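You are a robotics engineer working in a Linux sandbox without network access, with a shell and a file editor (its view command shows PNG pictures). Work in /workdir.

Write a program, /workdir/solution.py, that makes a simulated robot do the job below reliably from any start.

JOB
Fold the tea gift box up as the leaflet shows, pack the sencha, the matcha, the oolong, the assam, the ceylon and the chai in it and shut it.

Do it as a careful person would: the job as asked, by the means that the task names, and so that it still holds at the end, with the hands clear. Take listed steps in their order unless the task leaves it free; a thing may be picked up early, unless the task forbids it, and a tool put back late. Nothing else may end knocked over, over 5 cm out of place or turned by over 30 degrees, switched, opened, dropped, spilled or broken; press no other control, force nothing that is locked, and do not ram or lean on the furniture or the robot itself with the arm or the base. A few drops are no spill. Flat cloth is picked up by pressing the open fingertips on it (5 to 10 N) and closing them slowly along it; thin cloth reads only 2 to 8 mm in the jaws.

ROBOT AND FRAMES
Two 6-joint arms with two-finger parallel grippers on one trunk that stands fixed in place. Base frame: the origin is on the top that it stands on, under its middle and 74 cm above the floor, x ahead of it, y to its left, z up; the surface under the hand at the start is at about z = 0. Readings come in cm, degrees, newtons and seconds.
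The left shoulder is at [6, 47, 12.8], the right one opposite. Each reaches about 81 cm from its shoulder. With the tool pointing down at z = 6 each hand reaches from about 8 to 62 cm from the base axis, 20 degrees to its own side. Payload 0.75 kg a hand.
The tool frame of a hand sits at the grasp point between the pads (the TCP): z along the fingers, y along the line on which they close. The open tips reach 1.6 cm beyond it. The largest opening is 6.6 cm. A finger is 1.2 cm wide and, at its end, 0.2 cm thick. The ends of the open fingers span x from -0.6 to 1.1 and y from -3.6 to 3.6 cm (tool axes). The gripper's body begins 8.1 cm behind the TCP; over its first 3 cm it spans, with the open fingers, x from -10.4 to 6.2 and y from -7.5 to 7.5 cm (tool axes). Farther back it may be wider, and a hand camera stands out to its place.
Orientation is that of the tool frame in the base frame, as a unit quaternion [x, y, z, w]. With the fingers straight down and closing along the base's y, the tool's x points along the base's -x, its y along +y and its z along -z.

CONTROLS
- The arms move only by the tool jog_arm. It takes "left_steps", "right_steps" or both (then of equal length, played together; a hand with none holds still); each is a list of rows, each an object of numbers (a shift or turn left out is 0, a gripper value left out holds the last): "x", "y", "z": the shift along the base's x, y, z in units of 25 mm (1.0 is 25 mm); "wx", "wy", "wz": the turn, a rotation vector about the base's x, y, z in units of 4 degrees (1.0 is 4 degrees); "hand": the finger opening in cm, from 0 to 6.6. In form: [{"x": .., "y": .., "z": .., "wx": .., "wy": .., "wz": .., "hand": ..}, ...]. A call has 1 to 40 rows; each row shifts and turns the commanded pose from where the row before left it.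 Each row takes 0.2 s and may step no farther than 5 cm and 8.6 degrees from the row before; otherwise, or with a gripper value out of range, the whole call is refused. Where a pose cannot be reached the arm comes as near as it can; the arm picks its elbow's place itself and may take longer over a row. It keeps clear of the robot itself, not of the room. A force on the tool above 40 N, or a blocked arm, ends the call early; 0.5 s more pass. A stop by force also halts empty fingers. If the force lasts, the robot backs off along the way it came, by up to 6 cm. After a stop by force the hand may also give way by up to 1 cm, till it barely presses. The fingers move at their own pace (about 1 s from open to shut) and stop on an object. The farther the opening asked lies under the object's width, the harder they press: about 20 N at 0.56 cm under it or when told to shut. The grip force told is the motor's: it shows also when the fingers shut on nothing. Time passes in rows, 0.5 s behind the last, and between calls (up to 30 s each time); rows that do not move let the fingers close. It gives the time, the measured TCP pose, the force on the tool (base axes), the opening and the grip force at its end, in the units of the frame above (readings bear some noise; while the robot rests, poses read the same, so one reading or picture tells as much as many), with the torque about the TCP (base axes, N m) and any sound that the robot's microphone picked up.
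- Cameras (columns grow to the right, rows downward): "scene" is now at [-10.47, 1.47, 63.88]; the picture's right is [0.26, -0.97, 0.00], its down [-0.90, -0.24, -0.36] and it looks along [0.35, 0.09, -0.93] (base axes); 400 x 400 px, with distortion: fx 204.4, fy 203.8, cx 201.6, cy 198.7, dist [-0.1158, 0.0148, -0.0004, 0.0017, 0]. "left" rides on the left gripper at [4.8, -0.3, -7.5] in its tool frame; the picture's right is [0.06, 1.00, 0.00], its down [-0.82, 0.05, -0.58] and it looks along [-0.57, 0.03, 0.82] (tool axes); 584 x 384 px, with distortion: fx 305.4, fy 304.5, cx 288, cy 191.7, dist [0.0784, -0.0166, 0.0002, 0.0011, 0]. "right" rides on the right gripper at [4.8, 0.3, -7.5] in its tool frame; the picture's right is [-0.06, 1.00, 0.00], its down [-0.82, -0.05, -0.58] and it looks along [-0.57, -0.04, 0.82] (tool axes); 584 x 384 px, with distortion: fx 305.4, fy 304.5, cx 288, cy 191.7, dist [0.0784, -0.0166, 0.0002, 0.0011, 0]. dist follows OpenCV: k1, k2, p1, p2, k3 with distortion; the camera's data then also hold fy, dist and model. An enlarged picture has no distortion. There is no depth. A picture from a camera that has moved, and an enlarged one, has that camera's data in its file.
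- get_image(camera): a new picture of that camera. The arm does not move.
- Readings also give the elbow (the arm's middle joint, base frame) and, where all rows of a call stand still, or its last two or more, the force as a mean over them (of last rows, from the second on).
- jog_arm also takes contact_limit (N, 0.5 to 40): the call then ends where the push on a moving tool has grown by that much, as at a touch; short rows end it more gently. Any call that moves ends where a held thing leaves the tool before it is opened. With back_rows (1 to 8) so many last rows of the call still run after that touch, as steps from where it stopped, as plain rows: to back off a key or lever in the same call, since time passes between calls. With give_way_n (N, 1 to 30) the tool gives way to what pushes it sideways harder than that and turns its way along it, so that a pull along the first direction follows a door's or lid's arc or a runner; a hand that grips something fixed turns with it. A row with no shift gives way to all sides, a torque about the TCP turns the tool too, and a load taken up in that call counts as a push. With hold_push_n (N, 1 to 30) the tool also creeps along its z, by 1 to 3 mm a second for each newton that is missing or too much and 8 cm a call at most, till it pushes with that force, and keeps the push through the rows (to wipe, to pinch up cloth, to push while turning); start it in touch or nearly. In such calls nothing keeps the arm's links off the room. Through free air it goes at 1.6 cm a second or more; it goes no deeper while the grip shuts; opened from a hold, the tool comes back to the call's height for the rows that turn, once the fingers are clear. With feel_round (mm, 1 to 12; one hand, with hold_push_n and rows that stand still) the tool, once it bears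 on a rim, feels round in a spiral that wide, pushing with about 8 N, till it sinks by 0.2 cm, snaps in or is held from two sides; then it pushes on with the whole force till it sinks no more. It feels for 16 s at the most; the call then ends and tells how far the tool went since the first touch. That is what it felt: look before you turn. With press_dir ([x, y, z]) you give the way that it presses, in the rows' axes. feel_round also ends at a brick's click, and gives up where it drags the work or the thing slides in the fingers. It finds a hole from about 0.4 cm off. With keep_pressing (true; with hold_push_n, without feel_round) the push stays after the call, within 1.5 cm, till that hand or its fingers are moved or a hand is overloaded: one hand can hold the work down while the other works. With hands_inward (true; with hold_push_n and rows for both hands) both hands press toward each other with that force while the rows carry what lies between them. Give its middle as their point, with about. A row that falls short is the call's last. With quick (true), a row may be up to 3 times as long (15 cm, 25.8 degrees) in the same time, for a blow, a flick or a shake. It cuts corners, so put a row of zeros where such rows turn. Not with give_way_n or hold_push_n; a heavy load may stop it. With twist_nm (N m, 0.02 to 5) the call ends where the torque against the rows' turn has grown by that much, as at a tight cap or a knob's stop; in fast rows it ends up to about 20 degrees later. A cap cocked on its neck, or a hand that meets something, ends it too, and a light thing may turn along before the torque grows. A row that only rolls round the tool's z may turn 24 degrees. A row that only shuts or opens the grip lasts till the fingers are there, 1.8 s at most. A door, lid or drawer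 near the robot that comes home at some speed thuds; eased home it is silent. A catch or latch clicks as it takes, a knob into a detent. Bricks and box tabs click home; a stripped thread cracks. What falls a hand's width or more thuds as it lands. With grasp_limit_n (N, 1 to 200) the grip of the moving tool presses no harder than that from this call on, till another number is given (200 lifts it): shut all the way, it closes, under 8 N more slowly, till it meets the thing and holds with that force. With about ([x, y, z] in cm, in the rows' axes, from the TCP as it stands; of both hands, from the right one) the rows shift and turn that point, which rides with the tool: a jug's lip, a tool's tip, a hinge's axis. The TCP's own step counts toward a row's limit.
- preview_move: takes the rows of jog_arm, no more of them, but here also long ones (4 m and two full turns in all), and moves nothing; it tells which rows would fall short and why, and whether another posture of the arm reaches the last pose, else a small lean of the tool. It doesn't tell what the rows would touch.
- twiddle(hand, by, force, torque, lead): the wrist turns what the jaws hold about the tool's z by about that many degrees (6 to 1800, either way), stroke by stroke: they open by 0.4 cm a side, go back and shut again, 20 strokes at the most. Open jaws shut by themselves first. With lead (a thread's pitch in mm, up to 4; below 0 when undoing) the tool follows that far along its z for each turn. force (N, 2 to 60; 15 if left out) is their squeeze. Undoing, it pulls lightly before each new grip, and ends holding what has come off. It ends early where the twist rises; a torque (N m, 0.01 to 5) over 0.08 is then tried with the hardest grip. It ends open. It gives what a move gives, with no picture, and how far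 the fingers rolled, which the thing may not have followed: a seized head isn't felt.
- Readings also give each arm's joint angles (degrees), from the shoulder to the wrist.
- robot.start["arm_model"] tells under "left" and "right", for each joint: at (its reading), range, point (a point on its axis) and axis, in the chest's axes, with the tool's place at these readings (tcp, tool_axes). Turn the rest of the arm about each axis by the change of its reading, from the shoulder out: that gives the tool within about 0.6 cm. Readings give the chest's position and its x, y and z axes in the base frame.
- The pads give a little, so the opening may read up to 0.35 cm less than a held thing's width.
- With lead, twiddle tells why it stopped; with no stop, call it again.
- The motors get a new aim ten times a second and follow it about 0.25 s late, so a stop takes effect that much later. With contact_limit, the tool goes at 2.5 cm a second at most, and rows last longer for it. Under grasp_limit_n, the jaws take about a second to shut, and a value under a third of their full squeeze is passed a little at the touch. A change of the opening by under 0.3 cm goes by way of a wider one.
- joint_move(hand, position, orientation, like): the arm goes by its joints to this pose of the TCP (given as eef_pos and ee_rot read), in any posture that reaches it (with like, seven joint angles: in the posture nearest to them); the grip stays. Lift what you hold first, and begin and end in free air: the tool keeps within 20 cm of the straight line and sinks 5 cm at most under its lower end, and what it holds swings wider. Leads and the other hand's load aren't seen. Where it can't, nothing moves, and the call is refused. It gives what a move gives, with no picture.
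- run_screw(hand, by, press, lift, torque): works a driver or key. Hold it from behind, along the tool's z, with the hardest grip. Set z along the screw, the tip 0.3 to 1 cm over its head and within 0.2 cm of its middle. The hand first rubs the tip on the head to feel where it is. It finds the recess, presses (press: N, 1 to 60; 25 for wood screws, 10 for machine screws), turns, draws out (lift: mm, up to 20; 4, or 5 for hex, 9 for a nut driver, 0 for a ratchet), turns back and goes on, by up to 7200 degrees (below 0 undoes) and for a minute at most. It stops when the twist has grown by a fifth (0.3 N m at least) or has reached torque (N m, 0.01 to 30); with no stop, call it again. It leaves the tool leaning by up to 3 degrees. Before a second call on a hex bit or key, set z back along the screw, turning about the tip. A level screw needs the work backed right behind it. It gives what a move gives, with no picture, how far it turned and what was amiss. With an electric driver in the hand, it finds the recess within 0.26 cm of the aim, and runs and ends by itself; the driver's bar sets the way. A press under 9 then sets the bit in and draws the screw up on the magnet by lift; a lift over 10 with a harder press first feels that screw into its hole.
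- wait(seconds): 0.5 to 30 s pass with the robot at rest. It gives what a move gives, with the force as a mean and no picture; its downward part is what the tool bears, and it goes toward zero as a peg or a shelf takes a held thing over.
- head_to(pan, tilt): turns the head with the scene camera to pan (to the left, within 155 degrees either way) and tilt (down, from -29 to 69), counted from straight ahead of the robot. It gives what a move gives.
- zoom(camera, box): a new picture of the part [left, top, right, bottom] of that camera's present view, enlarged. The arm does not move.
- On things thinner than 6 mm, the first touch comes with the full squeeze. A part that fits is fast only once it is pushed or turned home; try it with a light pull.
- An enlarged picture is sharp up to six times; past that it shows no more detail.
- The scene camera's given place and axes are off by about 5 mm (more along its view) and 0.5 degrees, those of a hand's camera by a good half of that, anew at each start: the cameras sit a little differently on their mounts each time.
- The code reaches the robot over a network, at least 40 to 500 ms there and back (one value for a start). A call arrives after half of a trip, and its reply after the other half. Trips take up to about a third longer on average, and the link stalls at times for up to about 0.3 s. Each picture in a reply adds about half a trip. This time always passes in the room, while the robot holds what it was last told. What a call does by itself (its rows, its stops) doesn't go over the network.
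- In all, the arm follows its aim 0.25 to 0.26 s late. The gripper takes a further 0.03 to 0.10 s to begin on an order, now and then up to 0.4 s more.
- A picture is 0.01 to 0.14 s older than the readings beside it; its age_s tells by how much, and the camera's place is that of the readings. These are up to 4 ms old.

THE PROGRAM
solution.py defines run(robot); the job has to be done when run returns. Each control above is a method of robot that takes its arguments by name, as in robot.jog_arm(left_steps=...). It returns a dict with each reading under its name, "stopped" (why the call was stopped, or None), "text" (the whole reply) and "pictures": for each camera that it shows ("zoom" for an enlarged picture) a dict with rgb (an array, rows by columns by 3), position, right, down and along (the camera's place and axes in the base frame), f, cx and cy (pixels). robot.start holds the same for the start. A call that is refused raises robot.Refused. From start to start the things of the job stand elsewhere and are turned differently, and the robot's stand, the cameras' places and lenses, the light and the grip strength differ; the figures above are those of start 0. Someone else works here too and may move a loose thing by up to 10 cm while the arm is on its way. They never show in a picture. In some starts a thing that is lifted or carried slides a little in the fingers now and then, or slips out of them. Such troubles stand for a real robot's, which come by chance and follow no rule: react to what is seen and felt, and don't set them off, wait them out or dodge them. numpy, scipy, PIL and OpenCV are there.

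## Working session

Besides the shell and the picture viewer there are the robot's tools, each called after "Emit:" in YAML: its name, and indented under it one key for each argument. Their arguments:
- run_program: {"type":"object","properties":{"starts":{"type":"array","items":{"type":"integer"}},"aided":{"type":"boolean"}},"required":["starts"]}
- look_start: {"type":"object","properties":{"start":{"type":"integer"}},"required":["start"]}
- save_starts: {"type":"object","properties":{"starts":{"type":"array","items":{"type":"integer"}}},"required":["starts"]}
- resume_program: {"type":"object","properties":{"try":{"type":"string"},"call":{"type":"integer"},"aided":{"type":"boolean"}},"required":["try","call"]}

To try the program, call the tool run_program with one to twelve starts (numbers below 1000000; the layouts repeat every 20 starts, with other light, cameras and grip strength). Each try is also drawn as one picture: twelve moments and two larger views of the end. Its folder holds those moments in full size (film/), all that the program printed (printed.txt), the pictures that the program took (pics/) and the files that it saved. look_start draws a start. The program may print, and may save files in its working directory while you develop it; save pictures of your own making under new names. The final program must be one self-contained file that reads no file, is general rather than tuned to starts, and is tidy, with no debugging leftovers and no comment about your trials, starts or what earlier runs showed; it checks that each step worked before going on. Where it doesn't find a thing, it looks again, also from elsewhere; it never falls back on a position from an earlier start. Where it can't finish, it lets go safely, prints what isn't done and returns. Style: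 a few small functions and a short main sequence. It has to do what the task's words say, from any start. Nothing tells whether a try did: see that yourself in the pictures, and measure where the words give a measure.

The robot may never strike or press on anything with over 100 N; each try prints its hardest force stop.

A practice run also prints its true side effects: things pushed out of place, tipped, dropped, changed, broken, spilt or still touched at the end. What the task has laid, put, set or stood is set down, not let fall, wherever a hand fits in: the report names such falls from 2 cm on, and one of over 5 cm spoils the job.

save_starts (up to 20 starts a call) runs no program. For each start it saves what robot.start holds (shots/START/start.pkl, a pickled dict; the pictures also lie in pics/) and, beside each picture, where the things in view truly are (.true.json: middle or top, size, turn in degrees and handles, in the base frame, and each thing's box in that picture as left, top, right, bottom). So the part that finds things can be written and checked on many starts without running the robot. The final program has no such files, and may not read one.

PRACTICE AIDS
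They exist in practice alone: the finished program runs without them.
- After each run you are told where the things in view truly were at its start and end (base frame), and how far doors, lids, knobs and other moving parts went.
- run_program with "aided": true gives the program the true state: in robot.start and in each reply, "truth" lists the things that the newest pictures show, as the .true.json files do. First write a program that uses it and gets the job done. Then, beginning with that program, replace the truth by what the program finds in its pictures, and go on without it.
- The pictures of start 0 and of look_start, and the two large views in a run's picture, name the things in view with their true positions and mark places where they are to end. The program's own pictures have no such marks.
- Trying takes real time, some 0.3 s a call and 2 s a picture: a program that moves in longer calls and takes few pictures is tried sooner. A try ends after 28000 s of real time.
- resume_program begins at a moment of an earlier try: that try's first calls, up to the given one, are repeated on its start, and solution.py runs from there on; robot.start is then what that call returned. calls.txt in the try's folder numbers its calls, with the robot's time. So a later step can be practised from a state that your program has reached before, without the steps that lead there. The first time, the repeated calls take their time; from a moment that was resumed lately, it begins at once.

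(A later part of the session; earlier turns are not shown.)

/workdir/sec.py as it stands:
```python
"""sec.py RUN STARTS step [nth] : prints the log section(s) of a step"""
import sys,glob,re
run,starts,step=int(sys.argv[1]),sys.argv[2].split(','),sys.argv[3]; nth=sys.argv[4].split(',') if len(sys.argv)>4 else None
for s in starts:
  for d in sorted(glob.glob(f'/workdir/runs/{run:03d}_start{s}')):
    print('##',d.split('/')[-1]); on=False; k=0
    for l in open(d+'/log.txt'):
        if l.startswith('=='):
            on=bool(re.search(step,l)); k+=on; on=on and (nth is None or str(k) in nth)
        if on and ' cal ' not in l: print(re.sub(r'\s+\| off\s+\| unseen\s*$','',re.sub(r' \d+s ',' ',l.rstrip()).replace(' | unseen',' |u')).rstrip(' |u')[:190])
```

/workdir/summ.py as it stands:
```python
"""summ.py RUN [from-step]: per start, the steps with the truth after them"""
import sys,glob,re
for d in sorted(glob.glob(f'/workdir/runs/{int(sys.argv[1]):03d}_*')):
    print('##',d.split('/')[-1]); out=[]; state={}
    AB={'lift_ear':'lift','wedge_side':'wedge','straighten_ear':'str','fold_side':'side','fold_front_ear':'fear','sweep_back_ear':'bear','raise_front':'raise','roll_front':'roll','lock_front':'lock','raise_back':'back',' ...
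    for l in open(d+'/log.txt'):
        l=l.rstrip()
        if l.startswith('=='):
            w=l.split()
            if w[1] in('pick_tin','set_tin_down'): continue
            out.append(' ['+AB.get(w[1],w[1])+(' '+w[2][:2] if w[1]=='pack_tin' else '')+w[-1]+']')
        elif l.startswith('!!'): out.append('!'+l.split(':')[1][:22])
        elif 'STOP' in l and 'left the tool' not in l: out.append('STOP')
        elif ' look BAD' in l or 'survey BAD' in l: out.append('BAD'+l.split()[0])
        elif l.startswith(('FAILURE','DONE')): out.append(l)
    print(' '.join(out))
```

```bash
cd /workdir; cat fake.py; cat tools.py lab.py | head -150; ls runs | tail -20; ls runs/060_start11 runs/060_start11/film | head -60
```

```text
"""kinematic stand-in for the robot with clearance checks: fake.py START... (uses solution.py)"""
import pickle,numpy as np,sys,os,json,inspect
from scipy.spatial.transform import Rotation
from scipy.spatial import cKDTree
class Refused(Exception): pass
def blk(x,y,z,n=(3,3,3)): return np.stack(np.meshgrid(*[np.linspace(*r,k) for r,k in zip((x,y,z),n)]),-1).reshape(-1,3)
def cloud(w):
    P=[]
    for s in (1,-1):
        for t in np.linspace(0,1,8):
            z=1.56-7.2*t; P.append(blk((-.1-2.3*t,.88+1.2*t),(w/2+.7*t,w/2+.2+3.05*t),(z,z),(2,2,1))*[1,s,1])
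        P.append(blk((-1.5,2),(w/2+.7,w/2+4.2),(-6.5,-8.1),(2,2,2))*[1,s,1])
    P+=[blk((-2.5,3.2),(-5.2,5.2),(-8.1,-11),(3,6,2)),blk((-10.4,-3),(-2.2,2.2),(-8.1,-12.5),(4,3,3)),blk((3,6.2),(-2,2),(-7.5,-10),(2,3,2)),blk((-2.8,2.8),(-2.8,2.8),(-12,-21),(2,2,5))]
    return np.vstack(P)
class Fake:
    Refused=Refused
    def __init__(s,S,n=1):
        s.S=S; s.start=pickle.load(open(f'/workdir/shots/{n}/start.pkl','rb')); T=json.load(open(f'/workdir/shots/{n}/pics/000_scene.true.json'))['things']
        s.box=S.true_state(T); s.tins={t['name']:np.array(t['centre']) for t in T if t['name'] in('sencha','matcha','oolong','assam','ceylon','chai')}
        s.F0=np.linalg.inv(S.panel_frames(s.box)['floor'])
        s.r=dict(s.start); s.r['text']=''; s.r['heard']='click, click'; s.arms={h:S.Arm(h,s.start) for h in S.SIDE}; s.t=0; s.held=None; s.trail=[]; s.warn={}; s.all={}
    def note(s,k,v,lim):
        if v<lim: s.warn[k]=min(v,s.warn.get(k,1e9))
    def set(s,h,T):
        a=s.arms[h]; q=a.solve(T,a.joints); A=a.chain(q)[0]; e=s.S.between(A,T)
        s.note(h+' UNREACHED',-np.abs(e).max(),-.1); s.note(h+' jump',-np.abs(q-a.joints).max(),-22)
        s.note(h+' q5',q[4],18); s.note(h+' limit',np.minimum(q-a.range[:,0],a.range[:,1]-q).min(),8)
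        a.aim=T; a.joints=q; s.r[h+'_eef_pos']=list(A[:3,3]); s.r[h+'_ee_rot']=list(Rotation.from_matrix(A[:3,:3]).as_quat()); s.r[h+'_joint angles']=list(np.insert(q,2,0))
    def check(s,goals):
        C={}
        for h in s.arms:
            T=goals[h]; w=s.r[h+'_width']; L=cloud(w); C[h]=P=s.S.carry(T,L)
            s.note(h+' table',P[(L[:,2]<-1)&(P[:,0]>-3),2].min(initial=9),.6)
            for k,c in s.tins.items():
                if k==getattr(s,'held',None): continue
                if s.t>60 and c[1]>20: c=np.array([c[0],max(c[1],29.5-.25*c[0])])
                s.note(h+' '+k,np.maximum(np.linalg.norm(P[:,:2]-c[:2],axis=1)-1.9,P[:,2]-1.9).min(),.2)
            B=s.S.carry(s.F0,P); m=(np.abs(B[:,1])<21)&(B[:,2]<27); s.note(h+' leaflet',((26.5-B[m,0])*.81+B[m,2]*.59).min(initial=9),1.5)
            t=np.clip(P[:,2]/60,0,1); s.note(h+' pole',(np.hypot(P[:,0]+14*t,P[:,1])-np.where(P[:,2]<3,4.5,2.5)).min(),3.5)
        s.note('hands',cKDTree(C['left']).query(C['right'])[0].min(),2.)
    def reply(s):
        s.r['time_s']=round(s.t,1)
        if s.warn:
            fr=[f for f in inspect.stack() if f.filename.endswith('solution.py') and f.function not in('move','call','<lambda>','settle')]
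            key='<'.join(f'{f.function}:{f.lineno}' for f in fr[:2] if f.function not in('main','run','g'))
            print(' ',key,' '.join(f'{k} {v:.1f};' for k,v in s.warn.items())); s.warn={}
        return dict(s.r)
    def jog_arm(s,left_steps=None,right_steps=None,**k):
        n=len(left_steps or right_steps); assert n<=40
        for i in range(n):
            for h,rows in (('left',left_steps),('right',right_steps)):
                if not rows: continue
                row=rows[i]; assert len(rows)==n
                v=np.array([row.get(k,0) for k in ('x','y','z','wx','wy','wz')])*[2.5,2.5,2.5,4,4,4]
                assert np.linalg.norm(v[:3])<=5 and np.linalg.norm(v[3:])<=8.6
                a=s.arms[h]; s.set(h,s.S.nudge(v,a.aim[:3,3])@a.aim)
                if 'hand' in row:
                    s.r[h+'_width']=row['hand']; p=s.S.carry(a.aim,s.S.TIP)
                    if row['hand']>4 and getattr(s,'held',None): s.tins[s.held]=p*[1,1,0]; s.held=None
                    for k,c in s.survey(None).items():
                        if row['hand']==0 and s.t>300 and np.linalg.norm(c-p)<1.2: s.held=k; s.r[h+'_width']=3.6
            s.check({h:a.aim for h,a in s.arms.items()})
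        s.t+=.2*n+.8
        return s.reply()
    def joint_move(s,hand,position,orientation,**k):
        s.arms[hand].joints=s.arms[hand].solve(s.S.pose(position,Rotation.from_quat(orientation).as_matrix()),s.arms[hand].joints)
        s.set(hand,s.S.pose(position,Rotation.from_quat(orientation).as_matrix())); s.t+=2; return s.reply()
    def zoom(s,**k): s.t+=1.2; return s.reply()|{'pictures':{'zoom':s.start['pictures']['scene']}}
    def get_image(s,**k): s.t+=1.2; return s.reply()
    def survey(s,st):
        return {k:np.array([c[0],max(c[1],29.5-.25*c[0]) if c[1]>20 else c[1],0]) for k,c in s.tins.items()}
    def __getattr__(s,n): return lambda **k: s.reply()
if __name__=='__main__':
    sys.path.insert(0,'/workdir'); import solution as S
    os.makedirs('/tmp/f',exist_ok=True); os.chdir('/tmp/f')
    S.fit_box=lambda view,state,loose,spread=None,pivot=None:(state,np.eye(4),(200,200),np.eye(6+len(loose))*1e-3)
    S.STIFFNESS=S.STIFFNESS*1e4; S.LAG=S.LAG*0; init=S.Arm.__init__
    def init2(a,*x): init(a,*x); a.sag=a.sag*0
    S.Arm.__init__=init2; S.find_discs=lambda v,m,*a:[(1,np.array(m,float),np.zeros(2))]; S.STATE=None; S.FAKE=True
    for n in sys.argv[1:] or [1]:
        open('log.txt','w'); print('start',n); f=Fake(S,int(n)); S.find_blank=lambda v:{k:f.box[k] for k in('x','y','yaw')}; S.fake=f; S.run(f); print('time %.0f'%f.t, [l for l in open('log.txt') if 'FAIL' in l])
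import numpy as np, cv2, json
def load(path):
    p=json.load(open(path+'.json'))
    for k in ('position','right','down','along'): p[k]=np.array(p[k],float)
    p['rgb']=cv2.imread(path+'.png')[:,:,::-1].copy()
    return p
def project(p,P):
    d=np.asarray(P,float)-p['position']
    z=d@p['along']; x=d@p['right']/z; y=d@p['down']/z
    if 'dist' in p:
        k1,k2,p1,p2,k3=p['dist']; r2=x*x+y*y
        s=1+k1*r2+k2*r2*r2+k3*r2**3
        x,y=x*s+2*p1*x*y+p2*(r2+2*x*x), y*s+p1*(r2+2*y*y)+2*p2*x*y
    return np.stack([x*p['f']+p['cx'],y*p.get('fy',p['f'])+p['cy']],-1)
def rect(p,c,yaw,xr,yr,z=0.3,s=30):
    # rows: box x from xr[1] down to xr[0]; cols: box y from yr[1] to yr[0]
    X,Y=np.meshgrid(np.arange(xr[1],xr[0],-1/s),np.arange(yr[1],yr[0],-1/s),indexing='ij')
    a=np.radians(yaw)
    P=np.stack([c[0]+X*np.cos(a)-Y*np.sin(a),c[1]+X*np.sin(a)+Y*np.cos(a),np.full_like(X,z)],-1)
    uv=project(p,P).astype(np.float32)
    return cv2.remap(p['rgb'],uv[...,0],uv[...,1],cv2.INTER_CUBIC)
def grid(im,xr,yr,s=30):
    im=im.copy()
    for x in range(int(np.ceil(xr[0])),int(xr[1])+1):
        r=int(round((xr[1]-x)*s)); cv2.line(im,(0,r),(12,r),(255,0,0),1); cv2.putText(im,str(x),(14,r+4),0,0.4,(255,255,0),1)
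        for y in range(int(np.ceil(yr[0])),int(yr[1])+1):
            cv2.circle(im,(int(round((yr[1]-y)*s)),r),1,(255,0,0),-1)
    for y in range(int(np.ceil(yr[0])),int(yr[1])+1):
        c=int(round((yr[1]-y)*s)); cv2.putText(im,str(y),(c-6,12),0,0.4,(255,255,0),1)
    return im
def show(im,name='/tmp/m0.png'): cv2.imwrite(name,im[:,:,::-1])
"""offline pose lab: from lab import *; st=station(1)"""
import sys,os; sys.path.insert(0,'/workdir'); os.makedirs('/tmp/f',exist_ok=True)
import solution as S, fake as Fk
from solution import *
os.chdir('/tmp/f')
def station(n,x=15,y=15,yaw=-15,**angles):
    f=Fk.Fake(S,n); st=Station(f); st.box.update({k:f.box[k] for k in('x','y','yaw')}); st.flat=st.frame()
    st.box.update(x=x,y=y,yaw=yaw); st.box.update({k.replace('_',' '):v for k,v in angles.items()}); st.f=f
    return st
def info(st,h,T,seed=None):
    a=st.arms[h]; q=a.joints if seed is None else seed
    if seed is None:
        v=T[:2,3]-a.points[0][:2]; az=np.degrees(np.arctan2(v[1],v[0])); best=None
        for q6 in(-120,0,120):
            q=a.solve(T,np.array([-a.side*az,0,100,0,80,q6])); e=np.abs(between(a.chain(q)[0],T)).max()+abs(q[3])/1e3
            if best is None or e<best[0]: best=(e,q)
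        q=best[1]
    q=a.solve(T,q); e=np.abs(between(a.chain(q)[0],T)).max()
    P=carry(T,Fk.cloud(2)); t=np.clip(P[:,2]/60,0,1); pole=(np.hypot(P[:,0]+14*t,P[:,1])-np.where(P[:,2]<3,4.5,2.5)).min()
    B=carry(np.linalg.inv(st.flat),P); m=(np.abs(B[:,1])<21)&(B[:,2]<27); leaf=((26.5-B[m,0])*.81+B[m,2]*.59).min(initial=99)
    return f"q {fm(q,0)} err {e:.1f} pole {pole:.1f} leaf {leaf:.1f} tcp {fm(T[:3,3],1)}"
048_start15
049_start15
050_start15
051_start15
052_start15
053_start15
054_start15
055_start15
056_start15
057_start15
058_start15
059_start15
060_start0
060_start11
060_start13
060_start17
060_start19
060_start2
060_start4
060_start9
runs/060_start11:
calls.txt
film
film.png
log.txt
pics
printed.txt
snaps.pkl
solution.py
views.pkl

runs/060_start11/film:
00_0s.png
01_22s.png
02_60s.png
03_87s.png
04_111s.png
05_148s.png
06_216s.png
07_271s.png
08_342s.png
09_426s.png
10_593s.png
11_676s.png
```

```bash
cd /workdir; python3 summ.py 60; python3 sec.py 60 11,4,9 'raise_front' 1
```

```text
## 060_start0
 [wedge#11]  [lift#11]  [str#23]  [side#27]  [seesaw#33]  [side#45]  [fear#54]  [fear#63]  [raise#72]  [roll#84] ! the inner wall doesn'  [back_off#97] BAD#100  [roll#100] ! a move was stopped  [back_off#101] ! a move was stopped FAILURE a move was stopped
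## 060_start11
 [wedge#11]  [lift#11]  [str#23]  [side#27]  [seesaw#33]  [side#45]  [fear#54]  [fear#63]  [raise#72]  [roll#86]  [lock#97]  [bear#112]  [bear#118]  [back#124]  [flap#136]  [wing#144]  [wing#152]  [tin se#163]  [tin ma#177]  [tin oo#191]  [tin as#203]  [tin ce#217]  [tin ch#231]  [shut#245] BAD#260  [shut#260]  [shut#273] DONE
## 060_start13
 [wedge#11]  [lift#11]  [str#23]  [side#27]  [seesaw#33]  [side#45]  [fear#54]  [fear#63]  [raise#72]  [roll#84] ! the inner wall doesn'  [back_off#96] BAD#99  [bear#99] ! a move was stopped  [back_off#100] BAD#103  [bear#103] ! a move was stopped  [back_off#104]  [bear#107] ! a move was stopped  [back_off#108] FAILURE the right back ear panel won't fold
## 060_start17
 [wedge#11]  [lift#11]  [str#23]  [side#27]  [seesaw#35]  [side#47]  [fear#57]  [fear#66]  [raise#76]  [roll#90] ! the inner wall doesn'  [back_off#105]  [roll#108] STOP ! a move was stopped  [back_off#113]  [roll#116] STOP ! a move was stopped  [back_off#121] FAILURE the front panel won't fold
## 060_start19
 [wedge#11]  [lift#11]  [str#23]  [side#27] STOP ! a move was stopped  [back_off#33]  [seesaw#36]  [side#49]  [fear#58]  [fear#67]  [raise#77] STOP ! a move was stopped  [back_off#90] BAD#93  [roll#93] ! a move was stopped  [back_off#94] BAD#98  [bear#98] ! a move was stopped  [back_off#99] ! a move was stopped FAILURE a move was stopped
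## 060_start2
 [wedge#11]  [lift#11]  [lift#18]  [wedge#29]  [str#34]  [str#38]  [str#42]  [side#46] STOP ! a move was stopped  [back_off#50]  [side#53]  [seesaw#62]  [side#74]  [fear#84]  [fear#93]  [raise#103]  [roll#118]  [lock#128]  [bear#137]  [bear#143]  [back#150]  [flap#161]  [wing#170]  [wing#177]  [tin se#189]  [tin ma#203]  [tin oo#217]  [tin as#231]  [tin ce#243]  [tin ch#257]  [shut#271] BAD#286  [shut#286] BAD#301 DONE
## 060_start4
 [wedge#11]  [lift#11]  [str#23]  [side#27] STOP ! a move was stopped  [back_off#33]  [seesaw#36]  [side#49]  [fear#58]  [fear#67]  [raise#77] STOP ! a move was stopped  [back_off#89] BAD#92  [roll#92] ! a move was stopped  [back_off#94] BAD#97  [bear#97] ! a move was stopped  [back_off#98] ! a move was stopped FAILURE a move was stopped
## 060_start9
 [wedge#11]  [lift#11]  [str#23]  [side#27]  [seesaw#33]  [side#45]  [fear#54]  [fear#63]  [raise#72] STOP ! a move was stopped  [back_off#84] BAD#87  [roll#87] ! a move was stopped  [back_off#88] BAD#93  [roll#93] ! a move was stopped  [back_off#94] ! a move was stopped FAILURE a move was stopped
## 060_start11
== raise_front left #72
#73  r 0.4,-8.8,2.5 e 0.4,-0.0,0.1 F 2,-8,1 w3.6 | l 2.0,19.8,12.3 e 0.0,0.0,0.3 F -3,1,-2 w2.6 | y=15.2 yaw=-18
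#74  r 0.5,-8.6,2.5 e 0.5,0.1,0.1 F 1,-8,1 w0.2 | yaw=-17
#75  r 0.4,-8.3,5.7 e 0.4,0.1,-0.3 F -1,0,-4 w0.2 | l -17.1,2.5,2.8 e -0.3,0.0,0.1 F -1,-2,2 w3.2 | x=16.3 y=15.5 RS=67
#76  l -17.1,2.5,2.7 e -0.2,0.0,0.1 F -0,-0,2 w3.2
#77  l -17.1,2.6,2.6 e -0.2,0.1,-0.1 F 1,2,1 w3.2
#78  l -14.1,2.6,1.6 e -0.1,0.1,0.1 F -2,-1,3 w3.2
#79  r 0.6,-8.7,2.5 e 0.6,0.0,0.1 F 0,-0,6 w0.2 | x=16.5 y=15.2 RS=76 rim=2 front=4
#80  r 0.4,-10.2,6.2 e 0.4,-0.3,-0.6 F -0,1,-4 w2.6 | back=1
#81  r 9.1,-4.1,0.4 e 0.6,-0.1,0.1 F -0,5,18 | front=2
#82  l -5.6,4.0,6.9 e -0.2,-0.2,0.2 F -3,6,-1 w3.2 | yaw=-18 inner=5 rim=6 LFE=88 front=82
#83  l -6.3,4.1,4.8 e 0.5,-0.1,0.2 F 7,-8,0 w0.5 | inner=1 LFE=90 rim=2 front=90
#84  l -9.0,4.3,11.0 e 0.1,0.1,0.3 F -0,-0,-4 w2.6 | x=14.8 y=15.7 yaw=-16 LFE=81
#85  l 2.1,20.0,12.3 e 0.1,0.2,0.3 F -4,-0,-2 w2.6
#86 look (281, 385)  | off y=-0.2 |u front=48 rim=44
## 060_start4
== raise_front left #77
#78  r -0.1,-8.5,2.7 e -0.1,0.2,0.2 F 1,2,4 w3.6 | l 4.4,19.6,11.8 e -0.2,-0.3,-0.2 F -4,-1,-3 w2.6 | y=15.8 back=-0
#79  r -0.0,-8.5,2.5 e -0.0,0.2,0.1 F 1,-6,3 w0.2 | y=16.1
#80  r 0.0,-8.2,5.6 e 0.0,0.0,-0.5 F -0,2,-4 w0.2 | l -16.8,2.2,2.6 e 0.1,-0.3,-0.1 F -0,-0,2 w3.2 | RS=69
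#81  l -16.8,2.2,2.5 e 0.1,-0.3,-0.1 F -1,-2,2 w3.2
#82  l -16.8,2.3,2.4 e 0.1,-0.2,-0.3 F 1,1,2 w3.2
#83  l -14.2,2.3,1.5 e -0.2,-0.2,-0.1 F -2,-1,2 w3.2
#84  r 0.0,-8.4,2.5 e 0.0,0.3,0.1 F -1,1,3 w0.2 | RS=78 front=3
#85  r -0.2,-9.4,6.3 e -0.2,0.3,-0.5 F 0,2,-3 w2.6
#86  r 8.7,-3.7,0.3 e 0.2,0.3,0.0 F -1,-4,16 | lid=0
#87  l -5.6,3.7,6.6 e -0.3,-0.5,-0.1 F -5,5,-0 w3.2 | y=16.3 inner=4 rim=5 LFE=87 front=82
#88  l -6.5,3.8,4.7 e 0.3,-0.4,0.1 F 11,-8,-0 w0.5 | inner=1 rim=2 LFE=90 front=90 LS=75
  STOP stopped in row 9 (left hand): the force on the tool passed its limit at 45 N (the readings are from after the stop); the commanded pose is now the mea
#89  l -7.7,3.6,4.6 e 0.0,0.0,0.0 F 1,-4,2 w0.6 | x=14.2 y=16.6 rim=7
!! raise_front left: a move was stopped
## 060_start9
== raise_front left #72
#73  r -0.1,-9.5,2.0 e -0.1,-0.8,-0.4 F 0,-5,1 w3.6 | l 5.3,20.8,12.3 e 0.1,0.0,0.3 F -4,-0,-2 w2.6 | y=14.5
#74  r 0.1,-9.1,2.1 e 0.1,-0.4,-0.3 F -0,-5,2 w0.2 | x=13.7 y=14.0 yaw=-13
#75  r 0.1,-8.7,5.4 e 0.1,-0.5,-0.6 F -0,1,-4 w0.2 | l -17.1,2.4,2.7 e -0.2,-0.1,0.0 F -1,-0,3 w3.2 | y=14.2 RS=69
#76  l -17.1,2.4,2.6 e -0.2,-0.1,-0.0 F -0,-0,2 w3.2
#77  l -14.2,2.5,1.3 e -0.1,-0.0,-0.2 F -2,-1,3 w3.2
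#78  r 0.2,-9.1,2.4 e 0.2,-0.3,-0.0 F -1,2,3 w0.2 | RS=76 front=3
#79  r 0.2,-10.2,6.3 e 0.2,-0.4,-0.5 F 0,1,-4 w2.6
#80  r 8.9,-4.3,0.3 e 0.4,-0.3,-0.0 F -0,1,15 | back=1
#81  r 8.9,-4.3,0.3 e 0.4,-0.3,-0.0 F 1,5,20
#82  l -5.7,4.0,6.8 e -0.3,-0.2,0.1 F -3,5,1 w3.2 | x=13.9 yaw=-14 inner=4 rim=6 LFE=88 front=82
#83  l -6.3,4.1,4.8 e 0.5,-0.1,0.2 F 7,-5,2 w0.5 | LFE=90 inner=1 rim=2 front=90
  STOP stopped in row 11 (left hand): the force on the tool passed its limit at 40 N (the readings are from after the stop); the commanded pose is now the me
#84  l -7.8,3.6,3.9 e 0.0,0.0,0.0 F 1,-5,2 w0.7 | x=12.6 yaw=-12 rim=4 inner=5
!! raise_front left: a move was stopped
```

```bash
cd /workdir; python3 sec.py 60 11,0,2 'roll_front|lock_front' 1,2
```

```text
## 060_start11
== roll_front left #86
#87  r 3.8,-8.7,2.5 e 0.3,-0.0,0.1 F 1,-5,2 w3.6 | l 4.3,20.1,12.3 e 0.3,0.1,0.3 F 5,-1,1 w2.6 | x=15.0 y=15.2 front=49
#88  r 3.8,-8.7,2.4 e 0.3,0.0,-0.1 F -0,-5,1 w0.2
#89  r 3.8,-8.3,2.4 e 0.3,-0.2,-0.1 F -0,-10,-1 w0.2 | RS=90 RFE=86 front=47
#90 look (255, 358)  | off y=-0.2 rim=44
#92  l -5.3,4.4,2.1 e 0.1,-0.0,0.5 F 3,-3,4 w2.8 | x=15.3 yaw=-17 LFE=90 rim=97 inner=52 front=88 LS=90 RFE=90
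#93  l -6.0,4.4,2.6 e 0.3,-0.0,0.3 F 0,2,0 w1.9 | x=14.8 yaw=-16 inner=63
  STOP stopped in row 5 (left hand): the held thing left the tool; the commanded pose is now the measured one
#95  l -5.3,4.2,1.4 e 0.1,-0.2,-0.2 F 1,-0,6 w2.5 | x=15.2 inner=59
#96  l -6.2,4.0,1.5 e 0.1,-0.4,-0.1 F -5,7,4 w0.9 | y=15.0 inner=110 front=90 rim=70 LS=88
#97  r 5.9,-7.3,5.9 e 0.7,0.4,-0.8 F -0,1,-3 w2.6
== lock_front left #97
#98  r -4.1,-3.8,5.2 e 2.0,0.7,-1.0 F 2,10,-4 | x=14.8 y=14.6 yaw=-18
#99  r -4.3,-3.9,5.3 e 1.8,0.6,-0.9 F 3,10,-2 | yaw=-19
#100  r -4.4,-4.0,5.4 e 1.7,0.5,-0.8 F 1,10,-3 | x=14.6
#101  r -5.9,-5.3,2.7 e 0.2,-0.8,-2.0 F 2,-3,9 | yaw=-20
#102  l -6.2,3.9,1.5 e 0.1,-0.5,-0.1 F -2,3,1 w0.9 | y=14.4 inner=106 rim=74
#103  r -6.2,-4.6,6.1 e -0.1,-0.1,-0.6 F 1,-2,-5
#104  r -6.4,-4.5,6.0 e -0.3,-0.0,-0.2 F -1,4,2
#105  r -6.4,-4.5,6.0 e -0.3,-0.0,-0.2 F -1,4,1 | yaw=-19
#106  r -6.3,-4.5,5.9 e -0.2,-0.0,-0.3 F 1,1,-0 | y=14.2
#107  r -6.4,-4.8,4.9 e -0.3,-0.3,0.2 F 1,-1,27 | y=14.4 yaw=-20
   ['heard: click, click']
#108  l -6.2,3.9,1.4 e 0.1,-0.5,-0.1 F 1,-0,0 w0.9 | inner=92 rim=89
#109  r -6.2,-4.5,6.7 e -0.1,-0.0,-0.0 F -0,-0,-4 | yaw=-19
#110  l -5.9,5.7,5.7 e 0.1,-0.2,-0.0 F -1,-1,-4 w2.6 | r 20.2,-35.5,13.0 e 0.4,-0.3,1.0 F 3,5,-0 | rim=87
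#111  l 3.8,20.4,11.8 e 0.1,-0.1,-0.2 F -4,0,-3 w2.6
#112 look (244, 320)  | off rim=3 front=5
## 060_start0
== roll_front left #84
#85  r 3.6,-9.1,2.1 e 0.1,-0.4,-0.3 F -0,-4,2 w3.6 | l 7.3,20.8,11.9 e 0.0,-0.1,-0.1 F 3,-0,1 w2.6 | x=12.9 y=14.8 front=50
#86  r 3.6,-8.9,2.1 e 0.1,-0.2,-0.3 F 0,-4,1 w0.2
#87  r 3.8,-8.2,2.5 e 0.3,-0.1,0.0 F -0,-9,0 w0.2 | RS=89 RFE=86
#88 look (253, 357)  | off rim=44
#90  l -5.3,4.4,1.9 e 0.1,-0.1,0.3 F 3,-2,5 w2.5 | x=13.1 LFE=91 inner=54 rim=98 front=90 LS=90
#91  l -5.9,4.3,2.1 e 0.4,-0.1,0.1 F -0,4,1 w2.0 | x=12.7 LFE=90 inner=62
#92  l -5.6,4.4,1.7 e -0.2,-0.0,0.1 F 2,-5,2 w2.5 | x=12.9 yaw=-12 inner=57
#93  l -6.1,4.4,1.9 e 0.2,-0.0,0.1 F -1,4,2 w2.1 | x=12.6 inner=62 rim=96
  STOP stopped in row 5 (left hand): the held thing left the tool; the commanded pose is now the measured one
#95  l -5.4,4.3,1.7 e -0.0,-0.2,0.1 F 3,-3,1 w2.5 | x=13.0 inner=57
#96  l -6.0,4.1,1.8 e 0.3,-0.3,-0.0 F 1,5,2 w2.1 | x=12.7 y=14.6 yaw=-11 inner=62
#97  l -5.5,4.1,1.7 e -0.1,-0.4,0.1 F 2,-4,2 w2.2 | x=13.1 RS=91
!! roll_front left: the inner wall doesn't come down
== roll_front left #100
  TEXT ['right hand out of reach, approached as far as the arm can: row 12 (row 12: the arm is stretched; short by 1.4 cm and 8.0 degrees)']
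#101  r 4.0,-15.6,5.6 e 0.0,0.0,0.0 F 1,5,-0 w3.6 | l 3.9,12.8,12.1 e 0.0,0.0,0.0 F 4,-1,0 w2.6 | RS=77 RFE=78
!! roll_front left: a move was stopped
## 060_start2
== roll_front left #118
#119  r 3.3,-8.8,2.6 e -0.2,0.1,0.2 F -0,-7,2 w3.6 | l 6.7,20.1,12.3 e 0.1,-0.1,0.3 F -4,1,-1 w2.5 | y=15.0 front=49
#120  r 3.3,-8.7,2.5 e -0.2,0.1,0.1 F -1,-8,1 w0.2 | x=13.0 y=15.5
#121  r 3.4,-8.2,2.7 e -0.1,-0.0,0.2 F -1,-9,-0 w0.2 | x=13.2 y=15.2 RS=90 RFE=87
#122 look (249, 368)  | off front=-9 rim=16
#124  l -5.2,4.5,2.0 e 0.2,0.1,0.4 F 4,-4,5 w2.5 | x=13.5 yaw=-16 LFE=90 rim=98 inner=52 front=88 LS=92 RFE=90
#125  l -6.0,4.5,2.5 e 0.3,0.1,0.3 F 1,1,3 w1.9 | x=12.9 rim=92 inner=68 LS=89
#126  l -5.4,4.8,1.7 e -0.0,0.4,0.1 F 1,-3,0 w2.5 | x=13.3 yaw=-15 inner=63 rim=90
#127  l -6.4,4.7,2.0 e -0.1,0.3,0.2 F -3,4,2 w0.9 | x=13.1 inner=108 rim=72 front=90
#128  r 4.9,-7.8,6.2 e 0.3,-0.0,-0.6 F 0,1,-4 w2.6 | y=15.0
== lock_front left #128
#129  r -6.3,-4.7,5.5 e -0.2,-0.2,-0.7 F -2,10,-2
#130  r -6.3,-4.8,5.5 e -0.2,-0.3,-0.7 F -1,3,-3
#131  r -6.1,-4.7,5.7 e -0.0,-0.2,-0.5 F 0,-0,-5
#132  r -6.2,-4.6,5.0 e -0.1,-0.1,0.3 F -0,-3,17 | yaw=-16
   ['heard: click, click']
#133  l -6.3,4.6,2.1 e -0.1,0.2,0.2 F -0,0,-1 w0.9 | yaw=-15 rim=86 inner=95
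#134  r -6.0,-4.2,7.0 e 0.1,0.3,0.3 F -0,-0,-4
#135  l -5.8,6.2,6.5 e 0.2,0.3,0.4 F -1,0,-4 w2.6 | r 21.7,-35.3,13.0 e 0.3,0.2,1.0 F 3,5,0
#136  l 6.0,20.7,12.3 e -0.0,0.2,0.3 F -5,-1,-2 w2.6
#137 look (254, 314)  | off rim=6 inner=-5 |u front=93
```

```bash
cd /workdir; python3 sec.py 60 2,13,11,0 'lift_ear' | cut -c1-150
```

```text
## 060_start2
== lift_ear left #11
#12  r 3.5,-2.8,0.2 e -0.0,-0.2,-0.1 F 2,6,18 | l 9.0,9.8,1.7 e -0.2,0.3,-0.4 F 1,1,2
#13  r 3.5,-2.8,0.2 e -0.0,-0.2,-0.1 F 3,8,26
#15  l 8.9,9.1,1.2 e -0.0,0.0,0.1 F -1,14,10
#16  l 4.3,7.0,3.9 e -3.5,-1.8,-0.4 F 3,-4,-1 | x=16.4 y=5.0 yaw=0 LBE=8
#17  l 11.0,13.1,2.6 e 0.0,0.1,-0.0 F -5,2,1 w3.2
#18 look (362, 389)  | off
== lift_ear left #18
#19  l 9.1,9.4,2.0 e -0.2,-0.1,-0.1 F -0,-1,2
#21  l 8.9,8.9,1.2 e -0.1,-0.1,0.0 F -3,14,7
#22  l 4.8,6.7,3.9 e -3.0,-1.8,-0.4 F 5,-6,-3 | LBE=96
#23  l 11.0,13.0,2.6 e 0.0,-0.0,-0.1 F -5,1,1 w3.2 | LBE=44
#24 look (356, 392)  | off LBE=-27
#25  l 11.1,13.1,2.4 e 0.1,0.1,-0.2 F 4,-2,-1 w3.2
#27  l 5.8,10.8,1.3 e 0.8,0.1,0.0 F 9,-1,-2 w3.2 | LBE=128
#28  l 2.3,9.7,8.6 e -0.1,-0.0,0.1 F -1,-0,-4 w3.2 | x=16.1 yaw=1 LBE=77 LS=6
#29 look (296, 339)  | off LBE=-32 LS=15
## 060_start13
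== lift_ear left #11
#12  r 3.6,-2.8,0.5 e 0.1,-0.2,0.2 F -2,-3,22 | l 9.2,9.6,2.0 e -0.1,0.1,-0.1 F 0,-1,2
#13  r 3.6,-2.8,0.5 e 0.1,-0.2,0.2 F 1,1,27
#15  l 9.1,9.1,1.2 e 0.1,0.0,0.0 F -1,12,6
#16  l 3.9,6.3,4.0 e -4.0,-2.4,-0.4 F 2,-3,-1 | x=16.3 LBE=8
#17  l 11.0,13.0,2.6 e 0.0,0.0,-0.0 F -5,2,1 w3.2
#18 look (359, 400)  | off
#19  l 11.0,13.0,2.3 e 0.0,-0.0,-0.3 F 6,-3,-3 w3.2
#21  l 5.9,11.0,1.3 e 0.9,0.3,0.0 F 11,-1,1 w3.2 | LBE=25 LS=5
#22  l 2.4,9.8,8.5 e 0.0,0.1,0.0 F -0,-0,-5 w3.2 | yaw=-6 LS=42 LBE=10
#23 look (311, 368)  | off LBE=-2
## 060_start11
== lift_ear left #11
#12  r 3.5,-2.7,0.4 e 0.0,-0.1,0.1 F 1,4,20 | l 9.1,9.7,2.0 e -0.1,0.1,-0.2 F -0,-1,3
#13  r 3.5,-2.7,0.4 e 0.0,-0.1,0.1 F 1,6,25
#15  l 9.0,9.0,1.2 e 0.0,-0.0,0.1 F -4,16,7
#16  l 7.6,8.6,4.2 e -0.2,-0.1,-0.1 F 14,8,7 | x=17.2 y=3.6 yaw=-7 LBE=34 LS=9
#17  l 10.9,13.0,2.8 e -0.1,0.0,0.1 F -6,2,2 w3.2 | LBE=12 LS=0
#18 look (365, 393)  | off
#19  l 10.9,13.0,2.3 e -0.1,-0.0,-0.3 F 7,-2,-2 w3.2
#21  l 5.9,11.1,1.3 e 0.9,0.4,0.1 F 9,-1,-0 w3.2 | LBE=27 LS=4
#22  l 2.5,9.7,8.5 e 0.0,0.0,-0.0 F -1,-1,-4 w3.2 | x=16.7 yaw=-4 LBE=13 LS=42
#23 look (294, 340)  | off LBE=-2
## 060_start0
== lift_ear left #11
#12  r 3.7,-2.9,0.4 e 0.2,-0.3,0.1 F 1,3,22 | l 9.2,9.6,1.9 e -0.1,0.0,-0.3 F 1,-1,2
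#13  r 3.7,-2.9,0.4 e 0.2,-0.3,0.1 F 2,3,24
#15  l 9.0,9.0,1.2 e 0.1,-0.0,0.1 F -3,14,6
#16  l 7.9,8.4,4.4 e 0.0,-0.3,0.1 F 13,9,7 | x=16.4 y=12.2 yaw=-1 LBE=34 LS=11
#17  l 11.1,13.0,2.6 e 0.1,-0.0,-0.0 F -3,2,1 w3.2 | LBE=13 LS=1
#18 look (390, 407)  | off
#19  l 10.9,12.9,2.4 e -0.1,-0.1,-0.2 F 5,-1,-2 w3.2
#21  l 5.9,10.9,1.3 e 0.9,0.2,0.1 F 10,2,1 w3.2 | LBE=31 LS=4
#22  l 2.4,9.7,8.7 e -0.0,-0.1,0.2 F -1,-1,-5 w3.2 | x=14.9 y=11.4 yaw=9 LBE=17 LS=40
#23 look (314, 343)  | off LBE=-2
```

```bash
cd /workdir; python3 sec.py 60 11,2 'fold_flap|fold_wing|shut_lid' 1,2,3,4 | cut -c1-190
```

```text
## 060_start11
== fold_flap left #136
#137  r 0.8,-2.5,0.4 e -0.2,0.1,0.1 F 2,4,17
#138  l 21.4,4.0,10.5 e 0.0,-0.0,-1.1 F 11,-5,-2 w3.5
#139  l 21.3,3.9,10.6 e -0.1,-0.1,-1.0 F 7,-2,0 w0.2 | flap=2 back=36
#140  l 23.3,4.2,1.8 e 0.2,0.2,-0.2 F 9,-6,0 w0.2 | flap=97 back=3
#141  r 12.9,-6.2,0.6 e 0.3,-0.0,0.3 F -0,-4,20 | y=9.6 lid=3 back=10
#142  l 21.8,4.3,5.6 e 0.0,0.3,-0.2 F -8,5,-0 w3.2 | x=13.4 y=9.4 yaw=-4 flap=87 lid=0 back=12
#143  l 7.7,25.0,12.1 e -0.3,0.1,0.1 F 4,-1,-0 w3.2 | r 14.3,-32.7,12.6 e 0.2,0.2,0.6 F 4,4,0 | x=13.0 y=9.1 back=14
#144 look (209, 289)  | off y=-0.2 |u flap=88
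== fold_wing right #144
#145  r 15.9,-11.7,1.8 e -0.3,0.1,0.1 F 0,1,5 w3.2
#146  r 15.9,-11.7,1.6 e -0.3,0.2,-0.0 F -1,1,4 w3.2
#147  r 15.8,-11.7,1.6 e -0.4,0.1,-0.1 F -1,1,5 w3.2
#148  r 16.7,-9.6,1.5 e 0.5,-0.2,-0.1 F -4,-5,1 w3.2 | yaw=-3
#149  l 14.8,3.0,0.4 e -0.2,-0.0,0.1 F -0,2,25 | RW=12 LW=2
#150  r 17.9,-6.1,5.1 e 0.7,-0.2,-0.8 F 5,9,-2 w3.2 | x=13.3 y=8.7 yaw=-1 RW=84
#151  l 9.3,25.6,12.0 e -0.3,0.3,0.0 F 5,-2,0 | r 13.6,-32.8,12.5 e 0.5,-0.2,0.5 F 4,4,-0 w3.2 | x=13.0
#152 look (186, 288)  | off x=0.1
== fold_wing left #152
#153  l 16.0,11.8,1.4 e -0.2,-0.0,-0.2 F 1,-0,3 w3.2
#154  l 16.0,11.8,1.4 e -0.2,-0.0,-0.2 F -0,1,2 w3.2
#155  l 16.0,11.7,1.4 e -0.2,-0.1,-0.2 F -0,-1,1 w3.2
#156  l 16.5,9.4,1.9 e 0.3,-0.0,0.3 F -4,2,2 w3.2 | y=8.9 yaw=-2
#157  r 15.5,-2.8,0.6 e 0.5,0.2,0.3 F 1,3,18 | x=13.3 yaw=-1 LW=15
#158  l 17.5,6.3,5.7 e 0.3,0.4,-0.1 F 0,-1,-5 w3.2 | yaw=-2 LW=85
#159  l 10.6,25.5,12.2 e -0.3,0.4,0.2 F 4,-3,-1 w3.2 | r 11.9,-33.2,12.5 e 0.5,-0.2,0.5 F 4,4,-1 | x=12.9 y=8.7 back=16
#160 look (164, 289)  | off x=0.2 y=-0.1 yaw=1 back=-2
#161  l 10.3,25.8,12.2 e -0.2,0.5,0.2 F -3,0,-2 w3.2 | r 12.5,-32.8,12.5 e 0.6,-0.2,0.5 F 2,3,1
#162 look (171, 288)  | off x=0.2 y=-0.1 back=-2
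#163 survey  se(-6.6,21.8) ma(-8.9,-24.1) oo(0.2,20.7) as(0.7,-24.1) ce(6.0,20.2) ch(9.1,-23.8)
== shut_lid right #245
#246  l -5.8,3.8,6.2 e 0.2,0.3,-0.1 F 0,1,1 | r 17.0,-10.2,1.6 e -0.8,-0.2,0.5 F -1,0,5
#247  l -5.8,3.8,6.1 e 0.2,0.3,-0.2 F 2,4,0
#248  l -5.9,3.6,6.2 e 0.1,0.1,-0.2 F 3,4,0
#249  l -6.3,3.5,5.0 e -0.3,-0.0,-0.2 F 1,0,6
#250  r 2.5,-6.2,9.4 e 0.6,-0.2,0.5 F -0,-6,-0 | yaw=-2 lid=45
#251  l -6.6,1.7,10.3 e -0.0,-0.3,0.5 F 2,5,0 | x=12.9 y=9.2 yaw=-4
#252  r 1.6,-6.1,8.7 e 0.3,-0.1,0.6 F -0,-5,2 | RW=86 lid=51
#253  l -4.6,1.8,8.5 e -0.4,-0.2,0.1 F -3,-4,1 | flap=113
#254  l -5.3,1.7,5.5 e -0.3,-0.3,0.1 F -1,-1,3 | r 0.7,-6.1,6.9 e 0.2,-0.1,0.6 F 1,1,5 | yaw=-5 lid=70
#255  r 0.6,-6.1,6.4 e 0.2,-0.1,0.6 F 1,2,5 | x=13.1 lid=75
#256  l -7.9,2.3,8.5 e -0.2,-0.1,0.1 F 0,0,-5 | flap=98
#257  r 0.4,-6.6,4.6 e 0.1,-0.6,-0.2 F 0,1,5 | y=8.9 yaw=-6 RW=88 lid=90 flap=90
#258  r 0.6,-6.2,9.1 e 0.3,-0.2,0.2 F 1,0,-4 | yaw=-7 flap=87 lid=64
#259  l 9.6,24.7,12.2 e -0.2,-0.5,0.2 F -4,1,-1 | r 12.5,-33.1,12.7 e 0.1,-0.5,0.7 F 4,3,-1 | LBE=89 RW=84 lid=49
#260 look BAD (59, 131)  | off x=1.0 yaw=2 flap=5 lid=35 |u back=82
## 060_start2
== fold_flap left #161
#162  r 1.0,-2.8,0.3 e 0.0,-0.2,0.0 F -0,0,15
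#163  r 1.0,-2.8,0.3 e 0.0,-0.2,0.0 F -1,-2,18
#164  l 21.4,3.7,10.5 e 0.1,-0.3,-1.3 F 13,-5,-2 w3.5
#165  l 21.2,3.8,10.6 e -0.0,-0.2,-1.2 F 7,-3,-0 w0.2 | back=36
#166  l 23.2,4.2,2.0 e 0.1,0.2,-0.1 F 8,-5,1 w0.2 | flap=96 back=3
#167  r 12.9,-6.3,0.3 e 0.3,-0.1,0.0 F 0,1,17 | x=13.6 y=9.4 yaw=-5 lid=4 back=11
#168  l 21.8,4.2,5.5 e 0.1,0.2,-0.4 F -8,5,-0 w3.2 | y=9.1 yaw=-4 flap=89 lid=0 back=13
#169  l 8.0,25.1,12.2 e -0.1,0.4,0.2 F 5,-1,0 w3.2 | r 14.3,-32.9,12.4 e 0.2,0.0,0.4 F 4,5,0 | x=13.2 y=8.9 back=16
#170 look (217, 298)  | off  |u flap=89
== fold_wing right #170
#171  r 16.0,-11.7,1.8 e -0.2,0.2,0.2 F 1,2,2 w3.2
#172  r 16.1,-11.8,1.7 e -0.1,0.1,0.1 F 2,1,2 w3.2
#173  r 16.6,-9.5,1.7 e 0.4,-0.0,0.1 F -4,-5,0 w3.2
#174  l 14.9,3.1,0.4 e -0.1,0.1,0.1 F -4,3,21 | yaw=-5 RW=29 LW=2
#175  r 17.7,-6.2,5.2 e 0.5,-0.4,-0.6 F 4,8,-1 w3.2 | RW=86
#176  l 9.6,25.5,12.0 e 0.2,0.4,-0.0 F 4,-3,0 | r 13.7,-32.8,12.6 e 0.2,-0.1,0.6 F 4,4,0 w3.2 | x=13.0 yaw=-4
#177 look (176, 259)  | off x=0.1 RW=4
== fold_wing left #177
#178  l 15.9,12.0,1.4 e -0.3,0.1,-0.2 F 2,1,3 w3.2
#179  l 15.9,11.8,1.3 e -0.3,-0.0,-0.4 F -0,0,2 w3.2
#180  l 15.9,11.8,1.3 e -0.3,0.0,-0.3 F -2,0,-0 w3.2
#181  l 16.5,9.4,2.0 e 0.3,-0.1,0.4 F -4,3,2 w3.2 | yaw=-6
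#182  r 15.2,-2.9,0.3 e 0.2,0.1,-0.0 F 2,4,15 | x=13.2 yaw=-5 LW=13
#183  r 15.2,-2.9,0.2 e 0.2,0.1,-0.1 F 3,6,16 | LW=16
#184  l 17.7,6.1,5.8 e 0.4,0.2,-0.0 F 0,-1,-4 w3.2 | yaw=-6 LW=82
#185  l 9.7,25.1,12.4 e 0.2,-0.1,0.4 F 5,-2,1 w3.2 | r 13.8,-32.5,12.7 e 0.0,0.1,0.7 F 5,6,1 | x=13.0
#186 look (169, 270)  | off
#187  l 9.2,25.6,12.3 e 0.3,0.0,0.3 F -4,0,-3 w3.2 | r 14.8,-32.1,12.6 e 0.3,0.1,0.6 F 4,4,0
#188 look (171, 269)  | off
#189 survey  se(-8.5,20.4) ma(-7.3,-21.8) oo(-2.9,18.5) as(0.0,-23.0) ce(8.9,19.4) ch(10.9,-21.0)
== shut_lid right #271
#272  l -6.0,3.4,6.5 e -0.0,-0.1,0.2 F 0,1,2 | r 17.6,-10.4,1.6 e -0.2,-0.4,0.5 F 1,2,3
#273  l -6.2,3.5,6.4 e -0.2,0.0,0.0 F 1,3,1
#274  l -6.1,3.5,6.3 e -0.1,0.0,0.0 F -0,4,-0
#275  l -6.2,3.6,4.9 e -0.2,0.1,-0.3 F -0,-2,6
#276  r 2.8,-6.2,9.6 e 0.8,-0.2,0.7 F 2,-8,5 | y=8.5 yaw=-4 lid=43
#277  l -6.5,1.8,10.2 e 0.1,-0.2,0.3 F 1,5,0 | x=12.8 y=8.7 yaw=-6 RBE=90
#278  r 2.6,-6.0,9.2 e 1.2,0.0,1.0 F 3,-6,8
#279  l -4.3,1.9,8.3 e -0.1,-0.1,-0.1 F -3,-2,1 | flap=90 LW=78
#280  l -5.0,1.9,5.4 e 0.1,-0.1,-0.0 F -0,-1,3 | r 2.9,-5.5,8.4 e 2.4,0.5,2.2 F 8,-1,23 | x=12.5 y=8.9 yaw=-7 flap=89 RBE=93
#281  r 2.9,-5.4,8.4 e 2.5,0.6,2.6 F 8,-3,24 | RBE=95
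#282  l -7.6,2.5,8.4 e 0.0,0.0,0.0 F 0,-0,-4 | yaw=-6 RBE=98
#283  r 5.2,-6.2,5.7 e 4.9,-0.2,0.8 F 13,0,15 | x=12.2 RBE=113 rim=82
#284  r 0.5,-6.1,9.0 e 0.2,-0.1,0.1 F -0,3,-2 | x=11.3 y=10.3 yaw=1 lid=30
#285  l 9.4,25.6,12.7 e 0.6,-0.4,0.7 F -3,1,-2 | r 14.0,-32.0,12.3 e -0.4,-0.2,0.3 F 3,4,0 | y=10.5 LW=73 LBE=94 lid=22 back=47
#286 look BAD (63, 118)  | off x=2.3 yaw=-2 lid=71 back=48
```

```bash
cd /workdir; tail -22 runs/059_start15/log.txt | cut -c1-200; python3 sec.py 60 11 'shut_lid' 2,3 | cut -c1-190
```

```text
#216 486s  r 1.9,-18.0,9.7 e -0.1,0.0,-0.3 F 3,7,-0 w4.4 | x=12.2 y=8.6 yaw=-1 RS=89 LS=89 RBE=88 LBE=86 LFE=90 RW=83 LW=84 rim=84
#217 look (154, 305)  | off yaw=-1 RBE=4 LBE=7 | unseen back=16 flap=85
#218 490s  l -5.6,3.8,6.0 e 0.4,0.3,-0.3 F -0,0,2 | r 17.6,-10.4,1.1 e -0.2,-0.4,-0.4 F 1,1,2 | inner=95 front=89 flap=83
#219 491s  l -5.7,3.7,6.0 e 0.3,0.2,-0.4 F -0,0,1 | 
#220 492s  l -5.8,3.5,6.0 e 0.2,-0.0,-0.3 F -1,-4,1 | 
#221 494s  l -6.1,3.7,4.9 e -0.1,0.2,-0.3 F -0,-2,6 | 
#222 500s  r 2.2,-6.0,8.8 e 0.3,0.0,-0.1 F 0,-5,0 | RW=86 lid=50
#223 502s  l -6.5,1.9,10.2 e 0.0,-0.1,0.3 F 1,5,-0 | yaw=-2 RBE=90
#224 503s  r 1.7,-6.0,8.1 e 0.3,-0.0,-0.1 F -0,-5,1 | lid=57
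#225 look (44, 120)  | off y=0.1 flap=-9 RW=-3 lid=13 RBE=-2 | unseen 
#226 506s  l -4.5,1.9,8.3 e -0.3,-0.1,-0.1 F -4,-3,1 | flap=114
#227 look (37, 99)  | off x=0.3 flap=-29 lid=-16 | unseen 
#228 510s  l -5.3,2.1,5.4 e -0.2,0.1,-0.0 F -1,0,2 | r 0.9,-6.0,6.3 e 0.4,0.0,-0.0 F 2,0,5 | x=12.5 yaw=-5 flap=100 RW=87 lid=76
#229 look (30, 91)  | off x=-0.5 y=-0.3 flap=5 lid=-6 | unseen 
#230 512s  r 0.7,-6.0,5.7 e 0.3,0.0,-0.1 F 2,3,4 | yaw=-6 flap=96 lid=81
#231 513s  l -8.1,2.0,8.2 e 0.1,0.1,-0.2 F -1,-0,-4 | 
#232 517s  r 0.5,-6.2,4.5 e 0.2,-0.2,-0.4 F 2,2,10 | lid=92 RFE=90
#233 look (48, 115)  | off lid=-2 | unseen back=87
#234 520s  r 0.2,-6.0,8.5 e -0.1,-0.1,-0.4 F 1,1,-4 | x=12.7 y=8.4 flap=88
#235 524s  l 1.6,17.9,9.9 e -0.4,-0.1,-0.1 F -3,3,-2 | r 2.1,-18.0,10.0 e 0.1,-0.0,0.0 F 0,7,-1 | LW=88 LBE=90
#236 look (60, 94)  | off LW=-4 LBE=-4 | unseen back=91 lid=91
#238 look (58, 93)  | off  | unseen back=90 lid=92
## 060_start11
== shut_lid right #260
#261  l -6.0,3.5,6.2 e 0.0,0.0,-0.1 F 1,2,2 | r 5.3,-10.2,11.5 e 0.2,-0.2,0.6 F -1,-6,-1
#262  l -6.2,3.5,4.9 e -0.2,0.0,-0.2 F -0,-3,8
#263  r 1.7,-6.3,9.1 e -0.3,-0.3,0.2 F -1,-8,-1 | x=13.8 y=9.6 yaw=0 RW=102
#264  l -6.6,1.8,10.1 e -0.1,-0.2,0.3 F 2,5,-1 | x=13.6 y=9.9 RW=97 lid=57
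#265  r 1.0,-6.3,8.4 e -0.3,-0.3,0.2 F -2,-7,-2 | RW=86
#266  l -4.3,1.9,8.4 e -0.2,-0.1,-0.0 F -1,-1,2 | RW=84
#267  l -5.1,1.9,5.5 e -0.1,-0.1,0.1 F -0,0,4 | r 0.5,-6.2,6.4 e 0.0,-0.2,0.1 F 0,2,2
#268  r 0.4,-6.2,6.0 e -0.0,-0.2,0.2 F 1,2,2
#269  l -7.8,2.4,8.4 e -0.2,-0.0,0.1 F -0,-1,-4
#270  r 0.3,-6.7,4.3 e 0.0,-0.7,-0.6 F 0,-1,5 | y=9.7
#271  r 0.5,-6.1,9.0 e 0.2,-0.1,0.1 F -1,1,-5
#272  l 7.7,25.6,12.2 e -0.3,-0.4,0.2 F -4,0,-2 | r 15.2,-32.0,12.6 e 0.1,-0.5,0.6 F 3,4,-1 | lid=50 back=51
#273 look (68, 86)  | off lid=39 flap=3 back=48
== shut_lid right #273
#274  l -6.0,3.6,6.2 e -0.0,0.1,-0.1 F 1,3,1 | r 10.6,-10.1,10.6 e -0.1,-0.1,0.4 F -3,-5,1
#275  l -6.0,3.6,6.2 e -0.0,0.1,-0.1 F 1,3,1
#276  l -6.0,3.6,6.2 e -0.0,0.1,-0.1 F 2,5,0
#277  l -6.2,3.4,5.1 e -0.2,-0.1,-0.0 F -0,-1,9
#278  r 2.0,-6.2,9.0 e 0.1,-0.2,0.1 F -2,-6,1 | x=13.2 y=9.2 yaw=-4 RW=86 lid=61 RBE=92
#279  l -6.6,1.7,10.2 e -0.0,-0.3,0.3 F 2,5,0
#280  r 1.2,-6.1,8.3 e -0.2,-0.1,0.1 F -2,-6,-0 | lid=65
#281  l -4.5,1.8,8.4 e -0.3,-0.2,-0.0 F -4,-5,0 | flap=105
#282  l -5.3,1.8,5.4 e -0.3,-0.2,0.0 F -1,-1,2 | r 0.4,-6.0,6.5 e -0.1,-0.0,0.2 F 1,1,6 | x=13.5 yaw=-5 flap=102 lid=79
#283  r 0.4,-6.1,6.1 e 0.0,-0.1,0.3 F 1,2,6 | yaw=-6 flap=99 lid=82
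#284  l -7.7,2.4,8.4 e -0.1,-0.1,0.1 F -0,-0,-5 | x=13.7 lid=84 flap=92 RBE=89
#285  r 0.1,-6.5,4.5 e -0.2,-0.5,-0.4 F 0,3,6 | y=8.9 RBE=91 lid=94
#286  r 0.3,-6.1,8.8 e 0.0,-0.1,-0.1 F -0,0,-4 | lid=85
#287  l 10.4,23.7,12.1 e -0.2,-0.5,0.1 F -4,1,-2 | r 10.5,-34.2,12.3 e -0.1,-0.4,0.3 F 2,3,-1 | LW=88 back=86
#288 look (43, 101)  | off x=0.3 y=-0.1 lid=5 back=5 |u flap=90
DONE
```

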